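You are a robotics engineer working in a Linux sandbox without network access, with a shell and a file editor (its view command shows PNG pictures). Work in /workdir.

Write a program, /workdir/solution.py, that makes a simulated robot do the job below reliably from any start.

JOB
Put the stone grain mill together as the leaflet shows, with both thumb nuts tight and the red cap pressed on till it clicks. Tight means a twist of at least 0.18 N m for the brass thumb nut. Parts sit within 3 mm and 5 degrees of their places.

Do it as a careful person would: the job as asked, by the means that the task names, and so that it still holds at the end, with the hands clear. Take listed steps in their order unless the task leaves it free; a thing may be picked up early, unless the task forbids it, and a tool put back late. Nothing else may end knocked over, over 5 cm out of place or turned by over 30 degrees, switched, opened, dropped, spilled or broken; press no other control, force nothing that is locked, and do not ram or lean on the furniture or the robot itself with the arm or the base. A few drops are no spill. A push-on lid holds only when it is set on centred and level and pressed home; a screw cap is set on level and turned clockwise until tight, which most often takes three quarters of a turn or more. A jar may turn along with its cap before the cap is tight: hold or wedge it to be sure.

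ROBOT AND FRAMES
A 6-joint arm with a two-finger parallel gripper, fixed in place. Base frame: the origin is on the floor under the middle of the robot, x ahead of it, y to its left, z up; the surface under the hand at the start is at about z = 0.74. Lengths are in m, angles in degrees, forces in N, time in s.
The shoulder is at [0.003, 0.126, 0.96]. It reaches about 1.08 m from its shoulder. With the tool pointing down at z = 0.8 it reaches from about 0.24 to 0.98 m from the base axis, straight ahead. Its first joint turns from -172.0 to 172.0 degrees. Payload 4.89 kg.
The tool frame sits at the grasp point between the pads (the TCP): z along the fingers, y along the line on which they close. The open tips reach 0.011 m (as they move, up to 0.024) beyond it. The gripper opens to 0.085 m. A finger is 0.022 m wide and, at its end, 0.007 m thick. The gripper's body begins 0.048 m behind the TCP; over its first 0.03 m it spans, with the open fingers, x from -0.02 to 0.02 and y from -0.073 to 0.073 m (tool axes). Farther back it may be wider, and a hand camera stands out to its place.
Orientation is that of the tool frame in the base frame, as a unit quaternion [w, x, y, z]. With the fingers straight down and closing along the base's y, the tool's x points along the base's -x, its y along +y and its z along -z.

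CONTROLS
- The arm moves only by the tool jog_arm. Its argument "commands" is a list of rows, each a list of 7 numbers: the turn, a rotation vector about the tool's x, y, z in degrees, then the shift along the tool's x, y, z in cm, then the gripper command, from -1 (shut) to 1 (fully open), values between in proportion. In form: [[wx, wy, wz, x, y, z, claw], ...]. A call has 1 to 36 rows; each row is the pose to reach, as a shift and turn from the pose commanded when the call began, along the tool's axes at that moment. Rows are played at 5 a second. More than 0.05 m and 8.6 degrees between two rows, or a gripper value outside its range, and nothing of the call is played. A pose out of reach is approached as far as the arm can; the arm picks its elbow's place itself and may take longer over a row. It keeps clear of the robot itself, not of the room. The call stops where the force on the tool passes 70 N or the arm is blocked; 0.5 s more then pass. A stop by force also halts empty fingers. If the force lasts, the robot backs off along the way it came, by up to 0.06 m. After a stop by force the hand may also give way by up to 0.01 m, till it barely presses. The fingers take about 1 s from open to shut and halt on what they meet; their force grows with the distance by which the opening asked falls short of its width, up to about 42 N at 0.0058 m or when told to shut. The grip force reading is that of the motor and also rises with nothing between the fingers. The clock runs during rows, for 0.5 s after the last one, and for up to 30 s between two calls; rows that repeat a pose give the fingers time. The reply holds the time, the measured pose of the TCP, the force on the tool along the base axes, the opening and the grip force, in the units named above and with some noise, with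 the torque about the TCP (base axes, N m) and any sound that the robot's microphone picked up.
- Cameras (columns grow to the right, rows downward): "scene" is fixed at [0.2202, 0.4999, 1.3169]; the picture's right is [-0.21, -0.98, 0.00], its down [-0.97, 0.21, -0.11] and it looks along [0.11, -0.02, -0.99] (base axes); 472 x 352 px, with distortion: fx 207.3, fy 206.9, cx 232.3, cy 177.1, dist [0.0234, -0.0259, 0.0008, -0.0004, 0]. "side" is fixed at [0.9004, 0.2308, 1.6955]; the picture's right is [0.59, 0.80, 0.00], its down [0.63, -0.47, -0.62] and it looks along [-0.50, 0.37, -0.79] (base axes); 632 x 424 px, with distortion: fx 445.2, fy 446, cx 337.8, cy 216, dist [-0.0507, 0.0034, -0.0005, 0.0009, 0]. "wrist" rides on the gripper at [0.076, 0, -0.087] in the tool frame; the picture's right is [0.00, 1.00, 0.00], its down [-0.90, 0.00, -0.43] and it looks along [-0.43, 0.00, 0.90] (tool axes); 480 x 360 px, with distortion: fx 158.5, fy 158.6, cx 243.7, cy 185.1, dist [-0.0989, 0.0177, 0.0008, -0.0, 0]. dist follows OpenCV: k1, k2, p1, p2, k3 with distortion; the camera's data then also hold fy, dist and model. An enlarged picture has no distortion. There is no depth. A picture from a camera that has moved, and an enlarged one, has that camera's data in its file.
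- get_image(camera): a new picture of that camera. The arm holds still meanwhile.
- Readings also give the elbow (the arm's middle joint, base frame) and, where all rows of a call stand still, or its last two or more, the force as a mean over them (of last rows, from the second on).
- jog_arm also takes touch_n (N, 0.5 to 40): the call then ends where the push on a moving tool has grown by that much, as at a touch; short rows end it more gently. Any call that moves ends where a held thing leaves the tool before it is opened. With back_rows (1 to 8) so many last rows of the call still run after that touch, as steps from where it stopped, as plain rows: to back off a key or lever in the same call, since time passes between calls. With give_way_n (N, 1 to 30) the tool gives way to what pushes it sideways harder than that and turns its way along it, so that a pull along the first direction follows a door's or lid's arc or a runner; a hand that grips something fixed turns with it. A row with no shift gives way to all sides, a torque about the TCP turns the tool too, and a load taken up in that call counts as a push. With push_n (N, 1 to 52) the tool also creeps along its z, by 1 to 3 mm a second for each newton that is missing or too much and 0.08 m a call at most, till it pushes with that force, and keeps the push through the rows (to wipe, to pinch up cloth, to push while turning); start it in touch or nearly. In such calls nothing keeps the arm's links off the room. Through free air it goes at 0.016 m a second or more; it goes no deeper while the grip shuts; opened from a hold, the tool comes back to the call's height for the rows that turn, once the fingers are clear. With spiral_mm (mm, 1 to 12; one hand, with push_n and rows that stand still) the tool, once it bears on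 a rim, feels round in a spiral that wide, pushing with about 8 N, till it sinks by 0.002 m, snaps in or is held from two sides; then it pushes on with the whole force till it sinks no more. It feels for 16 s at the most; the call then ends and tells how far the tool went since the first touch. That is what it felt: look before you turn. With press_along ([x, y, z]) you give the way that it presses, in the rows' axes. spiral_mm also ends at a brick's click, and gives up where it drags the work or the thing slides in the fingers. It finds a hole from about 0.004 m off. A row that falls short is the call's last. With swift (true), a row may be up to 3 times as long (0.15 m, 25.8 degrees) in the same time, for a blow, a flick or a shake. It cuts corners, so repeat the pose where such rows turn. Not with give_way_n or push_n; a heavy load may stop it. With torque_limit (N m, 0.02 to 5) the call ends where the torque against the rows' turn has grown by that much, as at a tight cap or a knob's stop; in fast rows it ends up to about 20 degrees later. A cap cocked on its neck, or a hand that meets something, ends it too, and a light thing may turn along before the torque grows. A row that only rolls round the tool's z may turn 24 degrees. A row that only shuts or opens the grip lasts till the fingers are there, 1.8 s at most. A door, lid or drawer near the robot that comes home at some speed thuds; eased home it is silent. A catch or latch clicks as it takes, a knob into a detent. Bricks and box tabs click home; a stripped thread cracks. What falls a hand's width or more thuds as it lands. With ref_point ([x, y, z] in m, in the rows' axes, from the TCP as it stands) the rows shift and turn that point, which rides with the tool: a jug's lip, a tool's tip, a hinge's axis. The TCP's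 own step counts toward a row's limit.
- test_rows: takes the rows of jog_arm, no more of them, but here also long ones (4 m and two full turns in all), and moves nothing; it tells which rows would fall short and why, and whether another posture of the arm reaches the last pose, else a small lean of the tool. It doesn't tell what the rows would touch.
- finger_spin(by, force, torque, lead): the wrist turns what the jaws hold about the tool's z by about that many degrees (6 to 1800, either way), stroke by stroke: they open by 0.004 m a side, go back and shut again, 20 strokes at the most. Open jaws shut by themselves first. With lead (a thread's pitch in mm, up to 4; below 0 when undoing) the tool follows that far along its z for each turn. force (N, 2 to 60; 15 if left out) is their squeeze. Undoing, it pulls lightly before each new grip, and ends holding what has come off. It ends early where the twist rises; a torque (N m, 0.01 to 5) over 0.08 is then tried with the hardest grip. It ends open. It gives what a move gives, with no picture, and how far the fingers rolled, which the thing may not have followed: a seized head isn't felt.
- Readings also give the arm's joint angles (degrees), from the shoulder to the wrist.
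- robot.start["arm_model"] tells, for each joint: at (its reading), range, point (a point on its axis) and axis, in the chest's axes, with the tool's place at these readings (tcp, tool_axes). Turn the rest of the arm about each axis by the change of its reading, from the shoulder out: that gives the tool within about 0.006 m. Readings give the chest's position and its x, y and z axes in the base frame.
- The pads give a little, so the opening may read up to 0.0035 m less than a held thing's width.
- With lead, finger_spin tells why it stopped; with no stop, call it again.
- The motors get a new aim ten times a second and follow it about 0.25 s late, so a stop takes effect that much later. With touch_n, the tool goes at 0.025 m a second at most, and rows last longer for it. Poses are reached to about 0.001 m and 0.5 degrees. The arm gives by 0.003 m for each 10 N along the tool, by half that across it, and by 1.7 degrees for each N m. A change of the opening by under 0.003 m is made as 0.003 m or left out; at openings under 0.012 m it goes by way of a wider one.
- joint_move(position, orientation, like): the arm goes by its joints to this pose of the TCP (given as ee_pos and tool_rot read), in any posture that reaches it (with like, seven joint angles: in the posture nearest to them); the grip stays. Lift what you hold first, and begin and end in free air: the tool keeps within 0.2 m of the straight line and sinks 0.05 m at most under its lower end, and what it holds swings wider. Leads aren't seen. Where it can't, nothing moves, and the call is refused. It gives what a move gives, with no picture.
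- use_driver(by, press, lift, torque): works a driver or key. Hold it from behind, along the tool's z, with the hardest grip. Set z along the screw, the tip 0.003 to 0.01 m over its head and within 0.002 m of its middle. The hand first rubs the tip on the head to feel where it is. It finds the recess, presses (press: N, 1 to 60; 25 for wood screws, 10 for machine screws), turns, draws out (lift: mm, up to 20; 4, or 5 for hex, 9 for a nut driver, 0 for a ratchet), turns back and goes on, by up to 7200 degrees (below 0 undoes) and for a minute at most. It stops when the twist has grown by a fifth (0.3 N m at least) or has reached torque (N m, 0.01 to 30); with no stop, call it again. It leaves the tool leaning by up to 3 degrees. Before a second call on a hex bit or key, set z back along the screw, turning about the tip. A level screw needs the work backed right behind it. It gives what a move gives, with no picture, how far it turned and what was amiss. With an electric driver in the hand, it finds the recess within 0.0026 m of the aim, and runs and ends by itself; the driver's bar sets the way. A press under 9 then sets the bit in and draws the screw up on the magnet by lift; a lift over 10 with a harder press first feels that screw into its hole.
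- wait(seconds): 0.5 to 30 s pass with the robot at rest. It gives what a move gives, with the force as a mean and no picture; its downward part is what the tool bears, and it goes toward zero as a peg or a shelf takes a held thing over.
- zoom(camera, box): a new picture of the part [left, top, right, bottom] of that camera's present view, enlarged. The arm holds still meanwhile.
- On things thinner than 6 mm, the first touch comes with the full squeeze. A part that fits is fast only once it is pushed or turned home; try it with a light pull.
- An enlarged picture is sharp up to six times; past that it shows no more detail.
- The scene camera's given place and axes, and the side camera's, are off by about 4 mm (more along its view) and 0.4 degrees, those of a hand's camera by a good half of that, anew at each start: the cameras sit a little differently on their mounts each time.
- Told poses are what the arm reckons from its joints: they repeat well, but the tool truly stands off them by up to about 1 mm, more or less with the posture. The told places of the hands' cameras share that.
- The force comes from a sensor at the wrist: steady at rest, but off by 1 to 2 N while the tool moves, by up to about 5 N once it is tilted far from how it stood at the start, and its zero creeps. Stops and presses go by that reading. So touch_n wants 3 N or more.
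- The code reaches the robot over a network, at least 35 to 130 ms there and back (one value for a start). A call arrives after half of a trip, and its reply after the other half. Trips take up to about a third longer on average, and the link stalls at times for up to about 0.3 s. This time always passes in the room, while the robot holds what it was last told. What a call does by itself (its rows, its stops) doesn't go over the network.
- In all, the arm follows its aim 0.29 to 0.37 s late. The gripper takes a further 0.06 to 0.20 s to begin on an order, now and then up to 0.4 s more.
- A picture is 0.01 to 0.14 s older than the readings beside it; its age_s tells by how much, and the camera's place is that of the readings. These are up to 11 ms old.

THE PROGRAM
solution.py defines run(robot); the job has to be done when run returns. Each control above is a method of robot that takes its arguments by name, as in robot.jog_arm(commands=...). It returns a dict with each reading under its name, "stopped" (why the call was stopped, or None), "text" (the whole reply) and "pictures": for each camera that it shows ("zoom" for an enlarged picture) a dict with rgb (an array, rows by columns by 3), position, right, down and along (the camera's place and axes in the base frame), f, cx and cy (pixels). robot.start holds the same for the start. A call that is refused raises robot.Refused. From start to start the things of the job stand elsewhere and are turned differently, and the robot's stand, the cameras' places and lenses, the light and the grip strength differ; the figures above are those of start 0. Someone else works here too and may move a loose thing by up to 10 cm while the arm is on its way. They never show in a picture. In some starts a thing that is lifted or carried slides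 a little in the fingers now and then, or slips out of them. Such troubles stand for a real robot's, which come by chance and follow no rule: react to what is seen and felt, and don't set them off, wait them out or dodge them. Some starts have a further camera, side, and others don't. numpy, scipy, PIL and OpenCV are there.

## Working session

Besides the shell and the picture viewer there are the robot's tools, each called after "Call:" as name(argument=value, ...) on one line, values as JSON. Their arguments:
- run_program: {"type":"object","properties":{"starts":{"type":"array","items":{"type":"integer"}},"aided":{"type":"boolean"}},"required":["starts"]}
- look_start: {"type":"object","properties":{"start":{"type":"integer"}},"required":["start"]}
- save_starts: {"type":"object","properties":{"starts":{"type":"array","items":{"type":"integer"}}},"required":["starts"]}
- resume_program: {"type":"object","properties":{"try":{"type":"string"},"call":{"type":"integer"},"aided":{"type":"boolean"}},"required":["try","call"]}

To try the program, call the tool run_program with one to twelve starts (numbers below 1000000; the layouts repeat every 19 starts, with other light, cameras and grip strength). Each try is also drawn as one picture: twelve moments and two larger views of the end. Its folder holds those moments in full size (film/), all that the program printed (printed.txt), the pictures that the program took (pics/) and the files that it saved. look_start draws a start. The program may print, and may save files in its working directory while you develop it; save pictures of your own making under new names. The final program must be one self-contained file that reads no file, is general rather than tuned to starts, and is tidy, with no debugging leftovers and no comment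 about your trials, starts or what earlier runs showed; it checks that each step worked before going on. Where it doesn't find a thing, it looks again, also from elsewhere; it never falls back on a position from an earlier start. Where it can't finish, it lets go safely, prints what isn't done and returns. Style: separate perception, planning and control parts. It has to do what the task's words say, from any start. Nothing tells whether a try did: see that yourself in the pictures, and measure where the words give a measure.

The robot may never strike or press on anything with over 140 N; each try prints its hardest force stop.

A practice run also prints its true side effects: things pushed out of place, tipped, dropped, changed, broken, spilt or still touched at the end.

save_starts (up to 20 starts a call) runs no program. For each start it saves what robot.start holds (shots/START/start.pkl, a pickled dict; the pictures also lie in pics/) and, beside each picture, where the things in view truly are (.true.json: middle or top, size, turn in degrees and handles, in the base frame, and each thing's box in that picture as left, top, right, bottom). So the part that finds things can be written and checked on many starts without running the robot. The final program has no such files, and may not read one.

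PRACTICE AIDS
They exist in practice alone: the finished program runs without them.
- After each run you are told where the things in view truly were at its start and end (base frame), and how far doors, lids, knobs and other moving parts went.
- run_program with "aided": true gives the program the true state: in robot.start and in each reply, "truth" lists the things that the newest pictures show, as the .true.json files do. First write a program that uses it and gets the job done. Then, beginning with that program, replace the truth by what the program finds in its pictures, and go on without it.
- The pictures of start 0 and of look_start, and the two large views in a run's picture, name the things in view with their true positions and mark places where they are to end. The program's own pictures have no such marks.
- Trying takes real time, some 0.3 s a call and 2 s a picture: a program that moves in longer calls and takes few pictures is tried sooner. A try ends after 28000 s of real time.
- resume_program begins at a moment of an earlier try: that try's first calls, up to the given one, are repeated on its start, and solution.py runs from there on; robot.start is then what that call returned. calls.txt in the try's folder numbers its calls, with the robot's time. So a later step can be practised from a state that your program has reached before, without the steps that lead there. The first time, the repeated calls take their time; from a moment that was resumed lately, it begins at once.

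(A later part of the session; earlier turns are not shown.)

```bash
cd /workdir; cat src/i_worker.py
```

```text
# ======================================================================================
# Control: looking, picking up and setting down
# ======================================================================================

class Worker:
    """The arm at work in the scene."""

    ATTEMPTS = 8
    # Where, in notches of the arm across the way in, a part is tried if it doesn't go in at once.
    PROBES = sorted((probe for probe in grid(range(-2, 3), range(-2, 3)) if 0 < norm(probe) < 2.5), key=norm)

    def __init__(self, robot):
        self.arm, self.scene, self.kinematics = Arm(robot), Scene(), Kinematics(robot.start)
        self.planner = Planner(self.kinematics, self.scene, self.arm)
        self.router = Router(self.kinematics, self.scene, self.arm)
        self.held = self.hold = self.grip = None
        self.setback, self.setbacks_in_hand = None, 0

    def persist(self, action, *arguments):
        """Carry out an action, and begin it anew after each setback."""
        for _ in range(self.ATTEMPTS):
            try:
                if self.setback:
                    print(f"Trying again: {self.setback}.")
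                    self.regroup()
                return action(*arguments)
            except Setback as setback:
                self.setback = setback
        raise self.setback

    def regroup(self):
        """After a setback, note what has become of the held part, draw back into free air and see what was met."""
        setback, self.setback = self.setback, None
        self.setbacks_in_hand += 1
        if self.held and (self.held is self.scene.stand or isinstance(setback, Dropped)):
            self.let_go().lose()
        self.rise()
        if isinstance(setback, Bumped) and not self.scene.stand.missing:
            self.rise(0.25)
            view = self.look(self.scene.stand.middle, 1)
            self.scene.review(view, self.arm.pose[:3, 3])
            self.scene.confirm_stand(view, [])

    def travel(self, goal):
        route = self.router.route(goal)
        if route is None:
            raise Setback("there is no clear way for the arm")
        flight, descent = route
        self.arm.aim = self.arm.pose
        if not (self.arm.follow(flight) and self.arm.follow(descent, touch_n=10)):
            raise Bumped(f"the arm was stopped on its way: {self.arm.reading['stopped']}")

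    def rise(self, height=0.0):
        """Lift a held part clear of the mill, or the empty hand a little, and go on to that height above the board."""
        arm = self.arm
        arm.aim = arm.pose
        for offset in self.planner.way_clear(self.held) if self.held else ():
            if offset.any() and not arm.slide(self.router.within_reach(offset), touch_n=8):
                raise Setback(f"the {self.abandon().model.name} doesn't come free")
        lift = max(height - self.router.headroom(arm.pose), 0 if self.held else self.planner.HOVER)
        if lift:
            arm.slide(self.router.within_reach(lift * UP))

    def set_fingers(self, opening):
        """Open or shut the empty hand, rising first to where the fingers have room for that."""
        for _ in range(5):
            if opening == self.arm.opening or self.router.has_room(opening):
                break
            self.rise()
        self.arm.set_opening(opening)

    def look(self, point, radius, at_held=False):
        blockers = [(hand_body(self.arm.width), self.arm.pose)]
        blockers += solids_of([self.held]) if self.held and not at_held else []
        return View(self.arm.picture(point, radius), self.scene.camera, blockers)

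    def look_from_above(self, spots, height, radius):
        """Views of (target, way of looking, way that is down in the picture) spots, as far as they can be had."""
        views = []
        for target, way, down in spots:
            pose = self.router.viewpoint(target, height, way, down)
            if pose is not None and self.router.route(pose):
                self.travel(pose)
                views.append(self.look(target, radius))
        if not views:
            raise Setback("no place is found to look from")
        return views

    def look_around(self, target, yaws, height, radius):
        outwards = unit((target - self.kinematics.root) * [1, 1, 0])
        downs = [carry(turn("z", yaw), outwards) for yaw in yaws]
        return self.look_from_above([(target, unit(-UP - 0.35 * np.cos(2.8 * index + 1) * down), down)
                                     for index, down in enumerate(downs)], height, radius)

    def sweep_board(self, offset=0.0):
        board = self.scene.board.pose
        rows = [([-0.3, -0.1, 0.1, 0.3], -0.05, 0.4, 0.21), ([0.27, 0, -0.27], 0.13, 0.45, 0.28)]
        return [view for places, y, height, radius in rows for view in self.look_from_above(
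            [(carry(board, np.array([x + offset, y - offset, 0])), -UP, board[:3, 1]) for x in places], height, radius)]

    def look_closely(self, tool, thing, focus, radius, frame):
        """Views from near a tool pose of a thing round a focus; each takes in the frame, a (point, radius) ball."""
        views = []
        for pose in self.router.outlooks(tool, thing, focus, radius):
            self.travel(pose)
            views.append(self.look(*frame))
        if not views:
            raise Setback(f"no place is found from which to look at the {thing.model.name}")
        return views

    def survey(self):
        """Find the board, calibrate the camera on the stand, and find everything else."""
        scene, base, wide = self.scene, self.kinematics.root * [1, 1, 0], []
        outwards = unit((self.arm.pose[:3, 3] - base) * [1, 1, 0])
        scene.board.missing = scene.stand.missing = True
        self.rise(0.34)
        for yaws in ((35, 0, -35), (-70, -15, 15, 70), (105, 0, -105)):
            if scene.board.missing:
                ways = [carry(turn("z", yaw), outwards) for yaw in yaws]
                spots = [(base + 0.62 * way + scene.ground * UP, -UP, way) for way in ways]
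                wide += self.look_from_above(spots, 0.55, 1)
                scene.find_board(wide, base)
        if scene.board.missing:
            raise Setback("the board with the parts isn't found")
        views = self.sweep_board()
        scene.refit_board(views, 5)
        scene.search(views, [scene.stand])
        if not scene.stand.missing:
            scene.calibrate(self.look_around(scene.stand.middle - 0.02 * UP, (-130, -65, 0, 65, 130), 0.3, 0.115))
        if scene.stand.missing:
            raise Setback("the stand isn't found")
        scene.refit_board(views, 0)
        scene.find_leaflet(views + wide)
        if scene.leaflet.missing:
            scene.find_leaflet(views + self.sweep_board(-0.04))
        scene.search(views, [scene.holder])
        scene.search(views, scene.missing)

    def find_missing(self):
        """Look for whatever is missing: near its last place, then all over the board, then once more from elsewhere."""
        scene = self.scene
        if scene.missing:
            self.rise(0.28)
        for thing in scene.missing:
            if thing.missing and thing.local is not None:
                last = thing.middle * [1, 1, 0] + scene.ground * UP
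                scene.search(self.look_around(last, (-60, 0, 60), 0.42, 0.22), scene.missing, last)
        for offset in (0.04, -0.04):
            if scene.missing:
                scene.search(self.sweep_board(offset), scene.missing)
            for thing in scene.missing:
                thing.tumbled = thing in scene.parts
        for thing in scene.missing:
            scene.doubts[thing.model].clear()
        if scene.stand.missing:
            raise Setback("the stand isn't found")

    def check_surroundings(self, point):
        if not self.scene.review(self.look(point, 1), point):
            raise Setback("things aren't where they were")

    def plan_transfer(self, thing, seat):
        transfer = self.planner.transfer(thing, seat)
        if transfer is None or transfer.blockers:
            raise Setback(f"there is no room to take the {thing.model.name}")
        return transfer

    def grasp(self, thing, seat):
        """Take hold of a thing so that it can go to the seat, after a close look at it and at what stands round it."""
        arm, hover, radius = self.arm, shift(z=self.planner.HOVER), thing.model.body.radius + 15 * MM
        self.set_fingers(OPEN)
        _, hold, pose, tool, *_ = self.plan_transfer(thing, seat)
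        views = self.look_closely(hover @ tool, thing, carry(pose, hold.at[:3, 3]), 2 * radius, (thing.middle, radius))
        if not self.scene.confirm(thing, views):
            raise Setback(f"the {thing.model.name} isn't where it was")
        _, hold, pose, tool, *_ = self.plan_transfer(thing, seat)
        self.set_fingers(hold.wide)
        self.travel(hover @ tool)
        arm.trim(hover @ tool, 0 * UP)
        self.check_surroundings(thing.middle)
        arm.glide(tool, touch_n=3)
        if norm((arm.pose - tool)[:3, 3]) > 2.5 * MM:
            raise Setback(f"the fingers met something on their way to the {thing.model.name}")
        arm.set_opening(0)
        if not max(hold.width - 4.5 * MM, 1.5 * MM) < arm.width < hold.width + 3 * MM:
            arm.set_opening(hold.wide)
            self.scene.doubt(thing)
            raise Setback(f"the fingers missed the {thing.model.name}")
        self.scene.doubts[thing.model].clear()
        thing.put(hold.centred(pose, arm.pose), arm)
        self.held, self.hold, self.grip = thing, hold, Grip(thing, arm.pose, hold.width)
        arm.loaded, self.setbacks_in_hand = True, 0

    def pick(self, thing, seat):
        self.grasp(thing, seat)
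        self.measure_held()
        self.rise()

    def measure_held(self):
        """See how the held part sits in the fingers; whether it has slid since the last look."""
        slid = self.grip.update([self.look(*ball, at_held=True) for ball in self.grip.sights], self.scene.hiding())
        if self.held.tumbled:
            raise Setback(f"the {self.held.model.name} isn't seen in the fingers")
        return slid

    def let_go(self, bearer=None):
        """Open the fingers; the thing that they held."""
        thing, self.held = self.held, None
        thing.put(thing.pose, bearer)
        thing.tumbled = thing.pose[2, 2] < 0.9
        self.arm.set_opening(self.hold.loose)
        return thing

    def abandon(self):
        """Lower the held part till it bears, however it sits in the fingers, and let go; the thing that was held."""
        self.arm.slide(-(self.router.headroom(self.arm.pose) + 30 * MM) * UP, 4 * MM, touch_n=4)
        thing = self.let_go()
        thing.lose()
        return thing

    def tool_for(self, seat):
        tool = self.planner.delivery(self.held, self.hold, seat)
        if tool is None:
            raise Setback(f"the {self.held.model.name} can't be brought to its place")
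        return tool

    def approach(self, seat):
        """Bring the held part over a seat, and see that all is as it was, there and in the fingers."""
        self.travel(seat.way[-1] @ self.tool_for(seat))
        self.check_surroundings(seat.poses[0][:3, 3])
        self.measure_held()

    def lower(self, seat):
        """Lower the held part into a seat till it bears, trying a little aside where it catches.

        A part that won't go the last few millimetres is left to settle by itself."""
        arm, part, tool, caught = self.arm, self.held, self.tool_for(seat), np.inf
        place, across = tool @ part.local, arm.NOTCH * np.array([np.cross(tool[:3, 1], UP), tool[:3, 1]])
        mouth = shift(z=5 * MM - self.planner.STANDOFF) @ seat.way[-1] @ tool
        self.travel(mouth)
        arm.trim(mouth, part.local[:3, 3])
        while True:
            arm.slide(((place - arm.aim @ part.local)[2, 3] - 2.5 * MM) * UP, 2 * MM, touch_n=5)
            short = (part.pose - place)[2, 3]
            if 1.8 * MM < short < caught - 2 * MM:
                slid = self.measure_held()
                short = caught = (part.pose - place)[2, 3]
                above = shift(z=short + 2 * MM) @ place @ inv(part.local) if slid else shift(z=2 * MM) @ arm.pose
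                probes = [np.zeros(2)] * slid + self.PROBES
            if short <= 1.8 * MM or short < 9 * MM and not probes:
                return
            if not probes:
                raise Setback(f"the {part.model.name} doesn't go down to its place")
            lifted = shift(z=2 * MM) @ arm.aim
            arm.follow([lifted, lifted, *straight(lifted, shift(*probes.pop(0) @ across) @ above, 5 * MM)])

    def set_down(self, seat):
        """Put the held part down in a waiting place: on the board, or in a hole of the holder."""
        holder = self.scene.holder
        if not holder.missing and holder not in seat.avoid:
            before, hole = holder.pose, seat.poses[0][:3, 3] + 16 * MM * UP
            above = seat.way[-1] @ self.tool_for(seat)
            if not self.scene.confirm(holder, self.look_closely(above, holder, hole, 35 * MM, (hole, 60 * MM))):
                raise Setback("the holder isn't where it was")
            seat = seat._replace(poses=[holder.pose @ inv(before) @ pose for pose in seat.poses])
        self.approach(seat)
        self.lower(seat)
        self.let_go()
        self.rise()

    def move_aside(self, thing, goal=None):
        """Make the first move that gets a thing out of the way or, if a goal is given, handier for that goal."""
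        move = self.planner.detour(thing, goal)
        if move is None:
            thing.tumbled, radius = True, thing.model.body.radius + 20 * MM
            seen = self.scene.confirm(thing, self.look_around(thing.middle, (-90, 0, 90), 0.27, radius))
            move = seen and self.planner.detour(thing, goal)
        if not move:
            self.scene.doubt(thing)
            raise Setback(f"no way is found to move the {thing.model.name}")
        self.pick(*move)
        self.set_down(move[1])

    def put_away(self):
        """Set the held part down in a waiting place or, if that can't be done, on any free spot."""
        if not self.held.tumbled and self.setbacks_in_hand < 4:
            for seat in self.planner.parkings(self.held):
                if self.planner.delivery(self.held, self.hold, seat) is not None:
                    return self.set_down(seat)
        tool = self.router.over_spot(self.held, self.planner.free_spots(self.held))
        if tool is not None and self.router.route(tool):
            self.travel(tool)
        self.abandon()
        return self.rise()
```

```bash
cd /workdir; cat src/e_scene.py
```

```text
# ======================================================================================
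# Perception: what stands where
# ======================================================================================

class Thing:
    """Something in the room. Its pose is kept relative to what bears it: the room (None), the stand or the arm.

    A missing thing keeps the pose in which it was last known. One that has tumbled may lie anyhow.
    """

    def __init__(self, model, pose=None):
        self.model, self.local, self.bearer, self.missing, self.tumbled = model, pose, None, pose is None, False

    @property
    def pose(self):
        return self.local if self.bearer is None else self.bearer.pose @ self.local

    @property
    def middle(self):
        return carry(self.pose, self.model.body.middle)

    @property
    def skin(self):
        return carry(self.pose, self.model.body.skin(6 * MM))

    def put(self, pose, bearer=None):
        self.local, self.bearer, self.missing = pose if bearer is None else inv(bearer.pose) @ pose, bearer, False

    def lose(self):
        self.put(self.pose)
        self.missing, self.tumbled = True, self.model is not STAND


def solids_of(things):
    return [(thing.model.body, thing.pose) for thing in things]


class Find(namedtuple("Find", "model pose edges paint shown")):
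    """A fitted pose, how well the pictures bear out its edges and its paints, and what share of it they show."""

    @property
    def plainness(self):
        """How plainly the edges show, allowing for the faint ones of the spindle, which mirrors the room."""
        return self.edges + 0.1 * (self.model is SPINDLE)

    @property
    def telling(self):
        """Whether enough of the shape shows to tell it; any straight edge may pass for a bit of the spindle."""
        return self.shown > {STAND: 0.1, SPINDLE: 0.35}.get(self.model, 0.2)

    @property
    def sure(self):
        return self.plainness > 0.5 and self.paint > 0.25 and self.telling

    @property
    def score(self):
        return np.nan_to_num(self.edges) + 0.3 * self.paint


def best_of(finds):
    return max(finds, key=lambda find: find.score)


def level_pivot(model, pose):
    """The frame in the middle of a model that has the room's axes."""
    return inv(pose) @ shift(*carry(pose, model.body.middle))


def examine(model, pose, views, spreads, reach=0.0, pivot=None, others=()):
    """Fit a model with the first of the spreads, or with a later, looser one that does clearly better."""
    pivot = level_pivot(model, pose) if pivot is None else pivot
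    best, support = None, np.nan
    for spread in spreads:
        fitted, edges = fit(model, pose, views, spread, reach, pivot, others)
        if best is None or edges > support + 0.025:
            best, support = fitted, edges
    shown = max(len(Sighting(view, model, best, others)) for view in views) / sum(len(edge[0]) for edge in model.edges)
    return Find(model, best, support, paint_support(model, best, views, others), shown)


def improve(find, views, spread, changes, pivot=None, others=()):
    """Fit anew after each of some changes to a find's pose, for as long as one of them does clearly better."""
    for _ in range(3):
        frame = level_pivot(find.model, find.pose) if pivot is None else pivot
        best = best_of([examine(find.model, find.pose @ frame @ change @ inv(frame), views, [spread], 3 * MM, pivot,
                                others) for change in changes])
        if best.score < find.score + 0.02 or best.shown < 0.6 * find.shown:
            break
        find = best
    return find


class Grip:
    """Keeps track of how a part sits between the pads, where it may slide and swing."""

    FREE, CLOSE = leeway(2, 0.7, 4, 1, 5, 1), leeway(0.7, 0.7, 0.3, 0.4, 0.5, 0.7)
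    SLIDES = [*[shift(z=z * MM) for z in (3, 7, 12)], *[turn("y", angle) for angle in (5, -5, 12, -12, 20, -20)]]

    def __init__(self, thing, tool, width):
        self.thing, self.seen, self.edges = thing, None, 0.0
        self.pinch = shift(z=tip_reach(width) - 5 * MM) @ turn("y", np.arcsin(-tool[2, 0]) / DEGREE)

    @property
    def sights(self):
        """The (point, radius) balls that have to be pictured."""
        if self.thing.model is SPINDLE:
            return [(carry(self.thing.pose, z * MM * UP), 30 * MM) for z in (14, 155)]
        return [(self.thing.middle, self.thing.model.body.radius + 10 * MM)]

    def update(self, views, others):
        """Correct the part's pose; whether it has slid since the last look. If it isn't seen, it has tumbled."""
        thing, pivot = self.thing, inv(self.thing.local) @ self.pinch
        tool, slid = thing.bearer.pose, False
        find = free = examine(thing.model, thing.pose, views, [self.FREE], 6 * MM, pivot, others)
        if self.seen is not None:
            find = examine(thing.model, tool @ self.seen, views, [self.CLOSE], 0.0, pivot, others)
        if not find.edges > max(0.45, self.edges - 0.06, free.edges - 0.08):
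            free = improve(free, views, self.FREE, self.SLIDES, pivot, others)
            find = find if find.edges > free.edges - 0.08 else free
        thing.tumbled = not find.edges > 0.38
        if thing.tumbled:
            return True
        if self.seen is not None:
            sightings = [Sighting(view, thing.model, find.pose) for view in views]
            slid = any(len(seen) and seen.apart(find.pose, tool @ self.seen) > 0.9 * MM for seen in sightings)
        if slid:
            thing.local = inv(tool) @ find.pose @ inv(self.seen) @ thing.local
        self.seen, self.edges = inv(tool) @ find.pose, find.edges
        pose, edges = fit(thing.model, thing.pose, views, self.CLOSE, 2 * MM, pivot, others)
        thing.put(pose if edges > find.edges - 0.1 else find.pose, thing.bearer)
        return slid


class Scene:
    """The things of the job, as last seen."""

    RESTING = leeway(4, 4, 0.8, 0.3, 0.3, 5), leeway(4, 4, 4, 4, 4, 5)
    TWISTS = [turn("z", 4), turn("z", -4)]
    TILTS = [*[turn(axis, angle) for axis in "xy" for angle in (12, -12)], shift(z=6 * MM), shift(z=-6 * MM), *TWISTS]
    # Shifts by which a large rectangle may be mistaken, when some other straight edge is taken for one of its own.
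    SHIFTS = [shift(*way * 15 * MM * count) for way in np.eye(3)[:2] for count in (-4, -3, -2, -1, 1, 2, 3, 4)]
    # Turns by which a part may be mistaken from afar.
    LOOKALIKES = {SPINDLE: (22, 45, 67), RUNNER: range(15, 180, 15)}
    # Heights above the board, in mm, at which a fallen part is looked for: anywhere, and on the mill.
    LOW_LIFTS, HIGH_LIFTS = (0, -12, 10, 20, 32), (62, 72, 82, 101, 120, 132, 146, 166, 184)

    def __init__(self):
        self.camera = Camera()
        self.fixtures = self.board, self.table, self.leaflet = Thing(BOARD), Thing(TABLE), Thing(LEAFLET)
        self.board.local = shift(z=TABLE_HEIGHT + 11 * MM)
        self.stand, self.holder = Thing(STAND), Thing(HOLDER)
        self.parts = [Thing(model) for model in (DRAWER, BUSH, BED, SPINDLE, RING, RUNNER, CASING, HOPPER,
                                                 SLEEVE, SLEEVE, BRIDGE, NUT, NUT, CRANK, CAP)]
        self.drawer = self.parts[0]
        # For each model, the places at which it was taken to be and couldn't be had.
        self.doubts = defaultdict(list)

    @property
    def ground(self):
        return self.board.pose[2, 3]

    @property
    def loose(self):
        """The things that stand by themselves, found or not."""
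        return [thing for thing in (self.stand, self.holder, *self.parts) if thing.bearer is None]

    @property
    def missing(self):
        return [thing for thing in self.loose if thing.missing]

    @property
    def mill(self):
        return [self.stand, *[part for part in self.parts if part.bearer is self.stand]]

    def fitted(self, model):
        return next(thing for thing in self.mill if thing.model is model)

    def standing(self, *without):
        """Everything with a known place that isn't in the hand."""
        return [thing for thing in (*self.fixtures, self.stand, self.holder, *self.parts)
                if thing.bearer in (None, self.stand) and not (thing.bearer or thing).missing and thing not in without]

    def hiding(self, *without):
        return solids_of(self.standing(self.board, self.table, *without))

    def find_board(self, views, base):
        """Look for the board all round the robot's base. Its y is made to point away from the robot."""
        mosaic = Mosaic(views, base[:2] - 1.1, base[:2] + 1.1, self.ground, cell=6 * MM)
        spread = leeway(10, 10, 3, 0, 0, 3)
        find = best_of([examine(BOARD, pose, views, [spread], 10 * MM) for pose in mosaic.likely_poses(BOARD, 0, 4)])
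        find = improve(find, views, spread, self.SHIFTS, SAME)
        if find.edges > 0.45 and find.paint > 0.3:
            self._set_board(max(BOARD.turned(find.pose), key=lambda pose: pose[:3, 1] @ (pose[:3, 3] - base)))

    def _set_board(self, pose):
        self.board.put(pose)
        self.table.put(pose)

    def refit_board(self, views, z_spread):
        """Correct the board's pose, and take its colour as the measure for all others."""
        spread = leeway(8, 8, z_spread, 0, 0, 2)
        find = examine(BOARD, self.board.pose, views, [spread], 10 * MM, SAME)
        self._set_board(improve(find, views, spread, self.SHIFTS, SAME).pose)
        points = carry(self.board.pose, grid(spaced(-0.4, 0.4, 0.02), spaced(-0.15, 0.15, 0.02), [0]))
        colours = [view.sample(view.pixels(points))[view.shows(points)] for view in views]
        self.camera.board_colour = np.median(np.vstack(colours), axis=0)

    def find_leaflet(self, views):
        behind, yaw = carry(self.board.pose, np.array([0, 0.3, -7 * MM])), heading(self.board.pose)
        mosaic = Mosaic(views, behind[:2] - 0.7, behind[:2] + 0.7, behind[2], cell=5 * MM)
        spread = leeway(12, 12, 2, 0, 0, 5)
        find = best_of([examine(LEAFLET, pose, views, [spread], 15 * MM)
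                        for pose in mosaic.likely_poses(LEAFLET, 0, 12, (yaw - 40, yaw + 40))])
        find = improve(find, views, spread, self.SHIFTS + self.TWISTS, SAME)
        if find.edges > 0.6:
            self.leaflet.put(find.pose)

    def calibrate(self, views):
        """Find the camera's true place, the stand's front and the board's height from views all round the stand."""
        for reach in (8 * MM, 0.0):
            pose, _ = fit(STAND, self.stand.pose, views, leeway(6, 6, 6, 0.1, 0.1, 2), reach, camera=self.camera)
            find = best_of([examine(STAND, pose @ turn("z", yaw), views, [leeway(2, 2, 2, 0.1, 0.1, 1)])
                            for yaw in (0, 180)])
            self.stand.put(find.pose)
        if find.sure:
            self._set_board(shift(z=find.pose[2, 3] - self.ground) @ self.board.pose)
        self.stand.missing = not find.sure

    def search(self, views, things, near=None):
        """Look for missing things near a point, or all over the board."""
        corners = carry(self.board.pose, grid([-0.5, 0.5], [-0.22, 0.3], [0])) if near is None else [near]
        margin = 0.0 if near is None else 0.22
        patches = [(np.min(corners, axis=0) - margin, np.max(corners, axis=0) + margin, self.LOW_LIFTS)]
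        if not self.stand.missing and any(thing.tumbled for thing in things):
            patches.append((self.stand.middle - 0.12, self.stand.middle + 0.12, self.HIGH_LIFTS))
        known = self.hiding() if any(thing.tumbled for thing in things) else ()
        mosaics = [(Mosaic(views, low[:2], high[:2], self.ground, known=known), lifts) for low, high, lifts in patches]
        kinds = {thing.model: thing for thing in sorted(things, key=lambda thing: thing.tumbled)}
        finds = [find for thing in kinds.values() for find in self._finds(thing, self._guesses(thing, mosaics), views)]
        for find in sorted(map(self._discounted, finds), key=lambda find: -find.score):
            wanted = [thing for thing in things if thing.missing and thing.model is find.model]
            if wanted and find.sure and self._is_possible(find):
                wanted[0].put(find.pose)

    def doubt(self, thing):
        """Count a thing as missing, and hold its place against it. A part that misleads twice may have tumbled."""
        self.doubts[thing.model].append(thing.middle)
        thing.missing = True
        thing.tumbled |= thing in self.parts and len(self.doubts[thing.model]) > 1

    def _discounted(self, find):
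        middle = carry(find.pose, find.model.body.middle)
        count = sum(norm(place - middle) < 15 * MM for place in self.doubts[find.model])
        return find._replace(edges=find.edges - 0.1 * count)

    def _guesses(self, thing, mosaics):
        """Poses in which a missing thing may be: where the mosaics suggest it, and where it was or has fallen."""
        model, poses = thing.model, []
        rests = range(len(model.rests)) if thing.tumbled or model is CRANK else [0]
        if model is SPINDLE and not self.holder.missing:
            poses += [self.holder.pose @ shift(z=4 * MM) @ turn("z", yaw) for yaw in (0, *self.LOOKALIKES[SPINDLE])]
        if thing.tumbled:
            poses += [pose for mosaic, lifts in mosaics for lift in lifts for rest in rests
                      for pose in mosaic.likely_poses(model, rest, 2 if lift else 5, lift=lift * MM)]
        elif not poses:
            poses += [pose for rest in rests for pose in mosaics[0][0].likely_poses(model, rest, 5)]
        if thing.local is None:
            return poses
        if model is STAND:
            poses = [pose @ turn("z", 180 * (pose[:3, 0] @ thing.pose[:3, 0] < 0)) for pose in poses]
        heights = spaced(0, 0.23, 6 * MM) + self.ground - thing.pose[2, 3] if thing.tumbled else [0]
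        return poses + [shift(z=height) @ thing.pose for height in heights]

    def _finds(self, thing, poses, views):
        def hiding(pose):
            borne = [(part.model.body, pose @ part.local) for part in self.parts if part.bearer is thing]
            return borne + self.hiding(self.holder)

        finds = [examine(thing.model, pose, views, self.RESTING, 4 * MM, others=hiding(pose)) for pose in poses]
        if not thing.tumbled:
            return finds
        likely = [find for find in finds if find.shown > 0.2 and self._is_possible(find, 8 * MM)]
        likely = sorted(likely, key=lambda find: -self._weighed(find).score)[:4]
        finds += [improve(find, views, self.RESTING[1], self.TILTS, others=hiding(None)) for find in likely]
        return [self._weighed(find) for find in finds]

    def _gaps(self, find, *without):
        """For each thing with a known place, how far the points of a find's skin are from it."""
        points = carry(find.pose, find.model.body.skin(5 * MM))
        return {thing: thing.model.body.distance(points, 0.02, thing.pose) for thing in self.standing(*without)}

    def _weighed(self, find, *without):
        """A find of a fallen part, allowing for where it lies: by itself it can be told even in the shade,
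        while the leaflet's drawings may pass for it."""
        gaps = self._gaps(find, *without)
        touched = {thing for thing in gaps if gaps[thing].min() < 3 * MM}
        alone = bool(touched) and touched <= {self.board, self.table}
        return find._replace(edges=find.edges + 0.06 * alone - 0.15 * np.mean(gaps.get(self.leaflet, 1) < 12 * MM))

    def _has_hole_for(self, thing, find):
        if thing is self.stand and find.model in (BUSH, SPINDLE):
            x, y, z = (find.pose - thing.pose)[:3, 3] / MM
            return np.hypot(x, y) < 8 and z > PLATE - 16 and find.pose[2, 2] > 0.7
        return thing is self.holder and find.model in (SPINDLE, CRANK)

    def _is_possible(self, find, slack=0.0):
        """Whether a find rests on something and is clear of what is known; parts may nest on the mill."""
        gaps, middle = self._gaps(find), carry(find.pose, find.model.body.middle)
        for thing in gaps:
            nests = thing in (*self.mill, self.holder) and thing.model is not find.model
            allowed = slack + (5 * MM if thing in (self.board, self.table) else 2 * MM * nests)
            twin = norm(thing.middle - middle) < 8 * MM and not nests
            if (twin or np.mean(gaps[thing] < -allowed) > 0.03) and not self._has_hole_for(thing, find):
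                return False
        return any(gap.min() < 9 * MM + slack for gap in gaps.values())

    def confirm(self, thing, views):
        """Correct the pose of a loose thing from close views; it counts as missing if they don't show it there."""
        model, others = thing.model, self.hiding(thing, self.holder)
        turns = [about(model.body.middle, turn("z", yaw)) for yaw in self.LOOKALIKES.get(model, ())]
        turns += [model.flip] if thing.tumbled and model in (BUSH, SPINDLE, NUT, CAP) else []
        find = examine(model, thing.pose, views, self.RESTING, 6 * MM, others=others)
        if thing.tumbled or not find.edges > 0.56:
            find = improve(find, views, self.RESTING[1], self.TILTS if thing.tumbled else self.TWISTS, others=others)
        find = best_of([find, *[examine(model, find.pose @ change, views, self.RESTING, 4 * MM, others=others)
                                for change in turns]])
        find = self._weighed(find, thing) if thing.tumbled else find
        if find.plainness > 0.5 and find.paint > 0.1 and find.telling:
            thing.put(find.pose)
        else:
            self.doubt(thing)
        return not thing.missing

    def review(self, view, around):
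        """Whether a view bears out the loose things near a point; any that it should show and doesn't is missing."""
        near = [thing for thing in self.loose
                if not thing.missing and norm((thing.middle - around)[:2]) < 0.22 and thing is not self.holder]
        for thing in near:
            find = examine(thing.model, thing.pose, [view], [leeway(2, 2, 1, 0.3, 0.3, 2)], 3 * MM,
                           others=self.hiding(thing, self.holder))
            thing.missing = find.shown > (0.15 if thing is self.stand else 0.4) and find.score < 0.42
        return not any(thing.missing for thing in near)

    def confirm_stand(self, wide, close):
        """Correct the stand's pose from a wide view and close ones; it counts as missing if they don't show it."""
        stand, spread = self.stand, leeway(3, 3, 0.5, 0.05, 0.05, 2)
        level, others = shift(*stand.pose[:2, 3], self.ground) @ turn("z", heading(stand.pose)), self.hiding(stand)
        find = examine(STAND, level, [wide, *close], [spread], others=others)
        if not find.edges > 0.56:
            rough = examine(STAND, level, [wide], [leeway(6, 6, 0.5, 0.05, 0.05, 4)], 12 * MM, others=others)
            find = best_of([find, examine(STAND, rough.pose, [wide, *close], [spread], others=others)])
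            find = improve(find, [wide, *close], spread, self.TWISTS, others=others)
        stand.missing = not find.edges > 0.4
        if not stand.missing:
            stand.put(find.pose)
        return not stand.missing

    def refine_guide(self, part, views):
        """Correct the pose of a fitted part within the play that it has."""
        spread = leeway(0.6, 0.6, 0.5, 0.3, 0.3, 4) if part.model is SPINDLE else leeway(0.7, 0.7, 0.5, 0.1, 0.1, 0)
        find = examine(part.model, part.pose, views, [spread], 4 * MM, SAME, self.hiding(part))
        if find.edges > 0.4:
            part.put(find.pose, self.stand)

    def find_fitted(self, part, views, way, left):
        """The best fit for a part on the mill, which is tried as it was left, cocked, and shifted along its way out,
        or back along it if it had some of its way left to go."""
        spread = leeway(0.4, 2, 0.1, 0.05, 0.05, 0.2) if part is self.drawer else leeway(1.5, 1.5, 2, 1, 1, 2)
        shifts = [shift(*offset * MM * way) for offset in (4, 10, -4, -10) if offset > 0 or left > 1.5 * MM]
        others = self.hiding(part)
        find = examine(part.model, part.pose, views, [spread], 3 * MM, SAME, others)
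        find = improve(find, views, spread, shifts, SAME, others)
        if part is not self.drawer and not find.plainness > 0.58:
            find = improve(find, views, self.RESTING[1], self.TILTS, others=others)
        return find
```

```bash
cd /workdir; sed -n 112,262p runs/048_start222/log.txt | cut -c1-230
```

```text
pick ['spindle'] #249 t=593
    see spindle #253 e0.55 p0.97 s0.84 d[-0.46  0.26 -0.29  0.21 -0.09 -2.65]
    see spindle #253 e0.52 p0.97 s0.84 d[  0.12   0.07  -0.17   0.08  -0.09 -22.17]
    see spindle #253 e0.35 p0.97 s0.83 d[-0.29 -0.19 -0.04 -0.25  0.15 -0.76]
    see spindle #253 e0.52 p0.97 s0.82 d[ 0.11 -0.42 -0.18 -0.29 -0.04 16.34]
    see spindle #260 e0.66 p0.88 s0.34 d[ 0.6   0.29 -0.66  0.01  0.02  0.15]
    in hand  d [-0.15  0.28  0.02 -0.02 -0.1  -0.13] true-believed [ 0.74 -0.34  0.35] tilt 0/0.3
  held spindle hold 0 w 9.6 lean 0 F [ 0.27  0.44 -1.46]
place ['spindle'] #261 t=613
    #262 jog_ar [] None at[103.74 -55.54  97.69] F=[0.2 0.6 0.2] T=[-0.09  0.02  0.01] w=22.1 ['heard: thud']
!!! FORCED DROP spindle [104.21 -55.1   97.69]
Trying again: forced.
!!! SETBACK forced #262
do ['spindle'] #264 t=620
find_missing ['spindle'] #264
   spindle found [116.33 670.02  22.19] yaw 77.3 tilt 69.0 cpu 81 [([0.108, 0.672, 0.763], 104)]
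    see stand #277 e0.64 p0.71 s0.84 d[-0.14  0.05  0.32 -0.08 -0.02 -0.06]
    see bronze bush #277 e0.76 p0.48 s0.78 d[ 0.02 -0.03 -0.17  0.    0.01 -0.  ]
pick ['spindle'] #277 t=669
    see spindle #281 e0.36 p0.27 s0.84 d[ 0.46 -2.83 -1.43  0.36  0.19 -0.01]
    improved spindle e0.43 p0.27 s0.83 d[-0.55 -6.09 -1.87  2.84 -0.01  3.14]
    see spindle #281 e0.40 p0.25 s0.83 d[ 2.18 -0.61 -2.92 -0.54 -0.35 -0.32]
    see spindle #281 e0.43 p0.34 s0.84 d[-2.25  1.09  0.99  0.02  0.82 18.04]
    see spindle #281 e0.39 p0.33 s0.82 d[-1.35  1.69  0.08  0.25  0.04  0.03]
    see spindle #281 e0.61 p0.22 s0.60 d[ 0.45 -1.6   7.9   3.79  1.37  1.95]
Trying again: there is no room to take the spindle.
!!! SETBACK there is no room to take the spindle #281
do ['spindle'] #282 t=681
pick ['spindle'] #282 t=681
    see spindle #287 e0.69 p0.56 s0.83 d[-0.05  0.97  0.37 -0.14 -0.06 -0.24]
    see spindle #287 e0.65 p0.57 s0.85 d[ -0.49   1.34  -0.5   -0.62  -0.23 -10.33]
    see spindle #287 e0.46 p0.57 s0.81 d[ 2.85  3.81 -0.96 -2.43  1.57 -9.29]
    see spindle #287 e0.66 p0.58 s0.82 d[ 0.81 -0.07 -0.64  0.05  0.07 16.76]
    see spindle #287 e0.54 p0.64 s0.71 d[ 0.05  0.02 -1.48 -0.03  0.11  0.28]
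Trying again: there is no room to take the spindle.
!!! SETBACK there is no room to take the spindle #287
do ['spindle'] #288 t=697
    see spindle #294 e0.65 p0.66 s0.80 d[-0.03 -0.56  0.63 -0.    0.    0.43]
    see spindle #294 e0.65 p0.66 s0.79 d[ -0.21  -0.2    0.06  -0.38   0.14 -19.97]
    see spindle #294 e0.44 p0.62 s0.77 d[ 0.92 -0.1   0.25  0.11  0.63  0.23]
    see spindle #294 e0.58 p0.56 s0.77 d[ 1.16 -1.53 -0.05 -0.19  0.21  0.85]
    see spindle #294 e0.56 p0.70 s0.84 d[-0.08  0.61 -0.6   0.1  -0.   -0.32]
Trying again: no way is found to move the spindle.
!!! SETBACK no way is found to move the spindle #294
do ['spindle'] #295 t=712
find_missing ['spindle'] #295
   spindle found [123.61 670.98  41.33] yaw 74.3 tilt 47.7 cpu 64 [([0.108, 0.672, 0.763], 104)]
    see stand #307 e0.68 p0.71 s0.93 d[-0.17  0.36  0.24 -0.03 -0.04 -0.  ]
    see bronze bush #307 e0.79 p0.44 s0.77 d[-0.11 -0.17 -0.12 -0.02 -0.01  0.  ]
pick ['spindle'] #307 t=763
    see spindle #311 e0.51 p0.62 s0.85 d[-0.11 -0.38 -0.23 -0.33  0.57  0.33]
    improved spindle e0.54 p0.63 s0.85 d[-0.03 -6.7  -7.31  0.41  0.03 -1.15]
    see spindle #311 e0.54 p0.61 s0.85 d[ -0.01  -0.35  -1.68   0.8   -0.28 -21.58]
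    see spindle #311 e0.45 p0.57 s0.83 d[  0.8    0.96   1.35  -0.35  -0.04 -25.13]
    see spindle #311 e0.48 p0.56 s0.84 d[ 1.14  1.07  4.1  -0.59  0.67 14.59]
    see spindle #311 e0.57 p0.58 s0.66 d[ 0.12 -0.59  1.43  0.28 -0.04  0.05]
Trying again: there is no room to take the spindle.
!!! SETBACK there is no room to take the spindle #311
do ['spindle'] #312 t=777
pick ['spindle'] #312 t=777
    see spindle #317 e0.44 p0.63 s0.83 d[-0.1   0.28  2.07  0.19  0.87  0.34]
    improved spindle e0.61 p0.78 s0.85 d[ 0.73 11.06  4.03 23.32  1.78 -8.93]
    see spindle #317 e0.60 p0.72 s0.83 d[ -0.2    0.79  -1.18   1.52  -0.69 -15.01]
    see spindle #317 e0.38 p0.61 s0.80 d[ 4.74  4.25 -6.93 -0.52 -0.28 -0.13]
    see spindle #317 e0.61 p0.76 s0.72 d[ 1.28  0.19 -3.01  0.59 -2.79 18.75]
    see spindle #317 e0.51 p0.75 s0.70 d[-0.05 -0.71  0.31 -0.05 -0.08 -0.03]
    see spindle #325 e0.60 p0.34 s0.43 d[-1.06  0.03 -0.03  0.19  1.35 -0.6 ]
    in hand  d [ 0.07  0.08  0.26  0.26  0.62 -0.06] true-believed [15.77 -0.91  7.71] tilt 104/108.1
  held spindle hold 4 w 9.6 lean -54 F [-0.33 -1.67  0.97]
set_down [] #326 t=804
    review crank e0.43 p0.33 s0.91
    see spindle #331 e0.50 p0.50 s0.44 d[-7.9   0.39 -2.39 -0.23 -1.12 -0.88]
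    see spindle #331 e0.41 p0.54 s0.44 d[-1.19 -0.29 -0.79  0.36 -0.86  0.1 ]
    improved spindle e0.58 p0.75 s0.47 d[-16.69  -0.16  13.38  -0.02   3.16   0.84]
    in hand SLID d [ 2.86  0.4  26.6   0.72  1.15  0.47] true-believed [ 8.96  0.15 -7.85] tilt 99/90.0
  trim err [-0.17  0.24  0.04] [ 0.07  0.16 -0.26]
  LOWER spindle gap -3.0 in stand [379.16 -71.14   3.51] yaw 85.6 tilt 90.8 F [ 0.73  0.36 -0.87]
    see stand #343 e0.59 p0.65 s0.62 d[-0.36 -0.13  0.52 -0.01  0.02  0.24]
    see bronze bush #343 e0.80 p0.55 s0.67 d[-0.45  0.26 -0.   -0.01 -0.01  0.  ]
pick ['spindle'] #343 t=842
    see spindle #348 e0.57 p0.74 s0.85 d[-1.01 -0.46 -1.6  -0.22 -0.08  0.29]
    improved spindle e0.59 p0.79 s0.71 d[-2.06 -0.25 -0.14  0.17 -1.17  2.56]
    see spindle #348 e0.47 p0.75 s0.82 d[ 0.05  0.77 -0.4  -0.27  0.13 -0.06]
    see spindle #348 e0.46 p0.74 s0.81 d[-0.07  1.58 -2.15 -0.59  0.31  0.01]
    see spindle #348 e0.57 p0.65 s0.81 d[ 1.56 -0.23  0.46  0.06  0.87  0.45]
    see spindle #348 e0.50 p0.76 s0.65 d[ 0.78  0.18  1.89 -0.23 -0.03 -0.16]
Trying again: there is no room to take the spindle.
!!! SETBACK there is no room to take the spindle #348
do ['spindle'] #349 t=862
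    see spindle #355 e0.47 p0.72 s0.80 d[ 4.86  0.55  2.17  0.12  0.63 -0.42]
    improved spindle e0.62 p0.73 s0.80 d[  0.39   0.93   3.87  -0.27  -0.59 -13.49]
    see spindle #355 e0.59 p0.67 s0.77 d[-0.6  -1.35 -0.04  0.65  0.13 -0.54]
    see spindle #355 e0.42 p0.70 s0.76 d[-0.46 -0.42 -0.01  0.11  0.12  0.14]
    see spindle #355 e0.61 p0.73 s0.80 d[ 0.06  0.04 -0.07  0.16 -0.06 22.44]
    see spindle #355 e0.53 p0.71 s0.76 d[ 0.51 -0.35  0.61  0.21 -0.17  0.14]
pick ['spindle'] #355 t=874
    see spindle #360 e0.62 p0.47 s0.60 d[ 0.53  0.05  0.32 -0.52  0.38  0.32]
    improved spindle e0.64 p0.53 s0.61 d[ 0.69 -0.54 -0.22  0.46  0.54 11.8 ]
    see spindle #360 e0.64 p0.52 s0.60 d[  0.08  -0.21   1.07   0.02  -0.04 -20.15]
    see spindle #360 e0.56 p0.57 s0.61 d[ 1.68 -1.32  3.87  0.16  0.6   0.39]
    see spindle #360 e0.65 p0.48 s0.60 d[ 0.3   0.37  0.21 -0.2   0.09 16.9 ]
    see spindle #360 e0.57 p0.49 s0.61 d[ 0.31  0.21  2.19 -0.46  0.74  0.03]
    see spindle #368 e0.71 p0.52 s0.43 d[-0.61  0.15 -2.04 -0.08 -0.37 -0.06]
    in hand  d [-0.59  0.15  0.13 -0.21 -0.2   0.06] true-believed [ 1.08 -0.24  0.26] tilt 91/91.2
  held spindle hold 1 w 9.6 lean -36 F [ 0.63 -0.04 -2.07]
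set_down [] #369 t=903
    see holder #375 e0.73 p0.65 s0.51 d[ 0.15  0.09  0.82 -0.11 -0.5   0.05]
    see spindle #379 e0.72 p0.90 s0.43 d[-1.21  0.11 -3.36 -0.02 -0.28 -0.71]
    see spindle #379 e0.73 p0.89 s0.43 d[-0.19  0.07 -0.71  0.03  0.03 -0.29]
    in hand  d [-0.73  0.02  0.17 -0.07  0.07 -0.06] true-believed [ 1.06 -0.62 -0.92] tilt 0/0.6
  trim err [-0.43  1.04  0.24] [ 0.33 -0.34  0.03]
  LOWER spindle gap -2.2 in stand [ 336.91 -101.64    2.55] yaw 177.8 tilt 0.9 F [ 0.18  1.55 -1.68]
    see stand #392 e0.68 p0.66 s0.94 d[ 0.2  -0.07  0.26 -0.11  0.03 -0.11]
    see bronze bush #392 e0.84 p0.65 s0.72 d[ 0.52  0.02 -0.23  0.    0.    0.  ]
pick ['spindle'] #392 t=945
    see spindle #396 e0.56 p0.97 s0.84 d[ 0.84 -0.63  0.97  0.33  0.71 -0.2 ]
    see spindle #396 e0.50 p0.96 s0.84 d[ -0.27  -0.28   0.26  -0.11   0.15 -20.55]
    see spindle #396 e0.38 p0.97 s0.82 d[ 0.15 -0.16 -0.22 -0.23  0.06  5.42]
    see spindle #396 e0.51 p0.96 s0.85 d[-0.02 -0.69  0.35 -0.33 -0.07 15.14]
    see spindle #406 e0.67 p0.86 s0.34 d[ 0.53  0.4  -0.07  0.2  -0.07 -0.19]
    in hand  d [-0.37  0.22 -0.03 -0.2  -0.09  0.16] true-believed [ 0.66  0.01 -0.03] tilt 0/0.2
  held spindle hold 0 w 9.6 lean -0 F [ 0.01  0.42 -1.67]
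place ['spindle'] #407 t=968
    review stand e0.62 p0.74 s0.90
    see spindle #411 e0.70 p0.86 s0.40 d[ 1.24  0.05 -2.23  0.02  0.42  0.15]
    see spindle #411 e0.69 p0.84 s0.40 d[ 0.14  0.05 -0.29  0.01  0.09  0.19]
    in hand  d [-0.24  0.04  0.3  -0.01  0.09 -0.17] true-believed [ 1.29  0.14 -0.02] tilt 0/0.4
  trim err [0.17 0.03 0.36] [0.39 0.12 0.09]
  LOWER spindle gap -0.8 in stand [ 0.11 -0.31 53.16] yaw -90.1 tilt 0.4 F [-0.38 -0.17  3.14]
inspect ['spindle'] #416 t=985
    see stand #421 e0.64 p0.69 s0.94 d[ 0.    0.7   0.57 -0.1   0.03 -0.01]
    see spindle #421 e0.63 p0.90 s0.78 d[ 0.42  0.24 -0.18 -0.09 -0.1   0.72]
  INSPECT spindle [ 0.11 -0.57 -0.18 -0.1   0.09  0.62]
  TRUE steel spindle [  0.   0. 138.] foot 54 yaw 270.0 tilt 0 | stand [0.332, 0.534, 0.851] -178.0
do ['white ring'] #421 t=989
    see stand #427 e0.63 p0.64 s0.83 d[ 0.02  0.31  0.74  0.02  0.03 -0.1 ]
    see spindle #427 e0.65 p0.88 s0.79 d[ 0.15  0.05 -0.13  0.01  0.09 -1.67]
pick ['white ring'] #427 t=1005
    see white ring #432 e0.67 p0.43 s0.94 d[-0.31 -0.05  0.21 -0.05  0.03 -0.23]
    see white ring #441 e0.61 p0.06 s0.88 d[ 0.05  0.26  0.21  0.45 -0.14  0.06]
    in hand  d [-0.01  0.21 -0.   -0.24 -0.09 -0.02] true-believed [ 0.51 -0.15 -0.74] tilt 0/0.3
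  held white ring hold 0 w 24.3 lean 48 F [-1.11  0.35 -0.07]
place ['white ring'] #442 t=1042
    review stand e0.59 p0.55 s0.31
    see white ring #447 e0.55 p0.35 s0.90 d[-0.97 -0.06 -5.4  -0.34 -3.58  0.17]
    see white ring #447 e0.63 p0.34 s0.88 d[ 0.09 -0.04 -0.    0.02  0.01 -0.02]
    in hand  d [-0.09 -0.05  0.   -0.14 -0.03  0.05] true-believed [-0.74  0.02  0.34] tilt 1/0.1
  trim err [ 1.02 -0.03 -0.16] [ 0.13 -0.1  -0.04]
  LOWER white ring gap -2.2 in stand [-0.91 -0.17 81.34] yaw 88.4 tilt 0.1 F [ 0.88 -0.35 -0.12]
inspect ['white ring'] #456 t=1082
    see stand #461 e0.69 p0.69 s0.74 d[-0.01 -0.28  0.33 -0.02  0.04  0.11]
```

```bash
cd /workdir; for d in runs/042_* runs/048_* runs/046_*; do echo $d $(grep -h "INSPECT spindle\|INSPECT crank\|INSPECT runner" $d/log.txt 2>/dev/null | sed 's/  INSPECT//' | tr '\n' ' '); done
```

```text
runs/042_start1007
runs/042_start1008
runs/042_start1009
runs/042_start1010
runs/042_start1011
runs/042_start1012
runs/042_start1013
runs/042_start1014
runs/042_start1015
runs/042_start1016
runs/042_start1017
runs/042_start1018
runs/048_start221 spindle [ 0.83 0.4 -0.7 -0.14 -0.15 -0.62] runner stone [ 1.25 -0.09 -0.74 -0.27 0.23 -1.95] crank [ 0.79 0.83 0.06 0.05 2.15 -1.5 ]
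runs/048_start222 spindle [ 0.11 -0.57 -0.18 -0.1 0.09 0.62] runner stone [-0.63 0.72 -0.69 -0.45 -0.02 -6.08] crank [-1.08 -0.06 0.49 0.12 1.89 -6.18]
runs/048_start223 spindle [ 0.02 0.49 -0.76 0.02 -0.01 -1.29] runner stone [-0.78 0.16 -0.5 0.33 0.01 0.89] crank [-0.53 0.78 -0.05 -0.16 1.72 1.22]
runs/048_start224 spindle [-0.17 -0.03 -0.14 -0.03 0.05 1.05] runner stone [ 0.19 -0.67 -0.7 -0.16 0.25 -0.02] crank [ 0.18 -0.62 -0.01 0.1 1.82 0.05]
runs/048_start225 spindle [-0.09 -0.19 -0.14 0.12 -0.03 0.6 ] runner stone [ 0.45 -0.97 -1.09 -0.01 0.05 -1.04] crank [-0.06 -0.57 -0.56 -0.23 2.17 -0.53]
runs/048_start226 spindle [ 0.59 -0.55 -0.57 -0.1 -0.02 -0.39] runner stone [ 0.42 -0.69 -1.09 -0.19 -0.12 0.75] crank [ 1.06 0.44 -1.86 0.08 1.47 0.6 ]
runs/048_start227 spindle [ 0.32 -0.43 -0.05 0.08 0.02 -0.47] runner stone [ 1.52 -1.32 -0.62 0.06 0.31 1.12] crank [ 0.43 -0.32 -0.02 0.09 1.82 0.71]
runs/048_start228 spindle [ 0.2 0.49 0.11 -0.03 0.06 -0.32] runner stone [ 1.06 -0.49 -0.7 -0.21 -0. -1.34] crank [ 0.19 0.22 0.16 0.36 1.86 -1.43]
runs/048_start229 spindle [ 0.32 -1.67 -0.08 -0.51 0.05 -0.31] runner stone [-0.03 0.48 -1.1 -0.35 0.49 -2.23] crank [ 0.63 -0.1 -0.76 0.33 1.86 -2.02]
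runs/048_start230 spindle [-0.55 0.11 -0.24 0.02 -0.02 -0.07] runner stone [ 0.15 0.7 -0.48 0.41 0.17 0.5 ] crank [ 0.1 0. -0.02 0.02 2.46 0.3 ]
runs/048_start231 spindle [ 0.49 0.35 -0.27 0.38 -0.05 0.91] runner stone [ 1.1 -0.18 -0.15 0.33 0.28 -1.18] crank [ 1.74 -0.4 -2.02 0.49 1.34 -0.84]
runs/048_start232 spindle [ 0.23 0.04 0.1 0.15 -0.09 -0.02] runner stone [-0.81 -0.22 -1.53 -0.63 0.57 4.56] crank [ 0.04 -0.43 -0.13 -0.09 1.25 4.48]
runs/046_start213 spindle [ 0.53 0.31 -0.54 0.08 -0.1 0.04]
runs/046_start214
runs/046_start215 spindle [-0.06 0.26 -0.95 0.06 -0.04 0.23]
runs/046_start216 spindle [-0.4 -0.79 -0.63 -0.55 0.06 -0.24]
runs/046_start217
runs/046_start218
runs/046_start219 spindle [ 0.02 0.46 -0.01 0.04 0.11 0.51]
runs/046_start220 spindle [-0.38 0.04 0.01 -0.03 -0.1 0.94]
```

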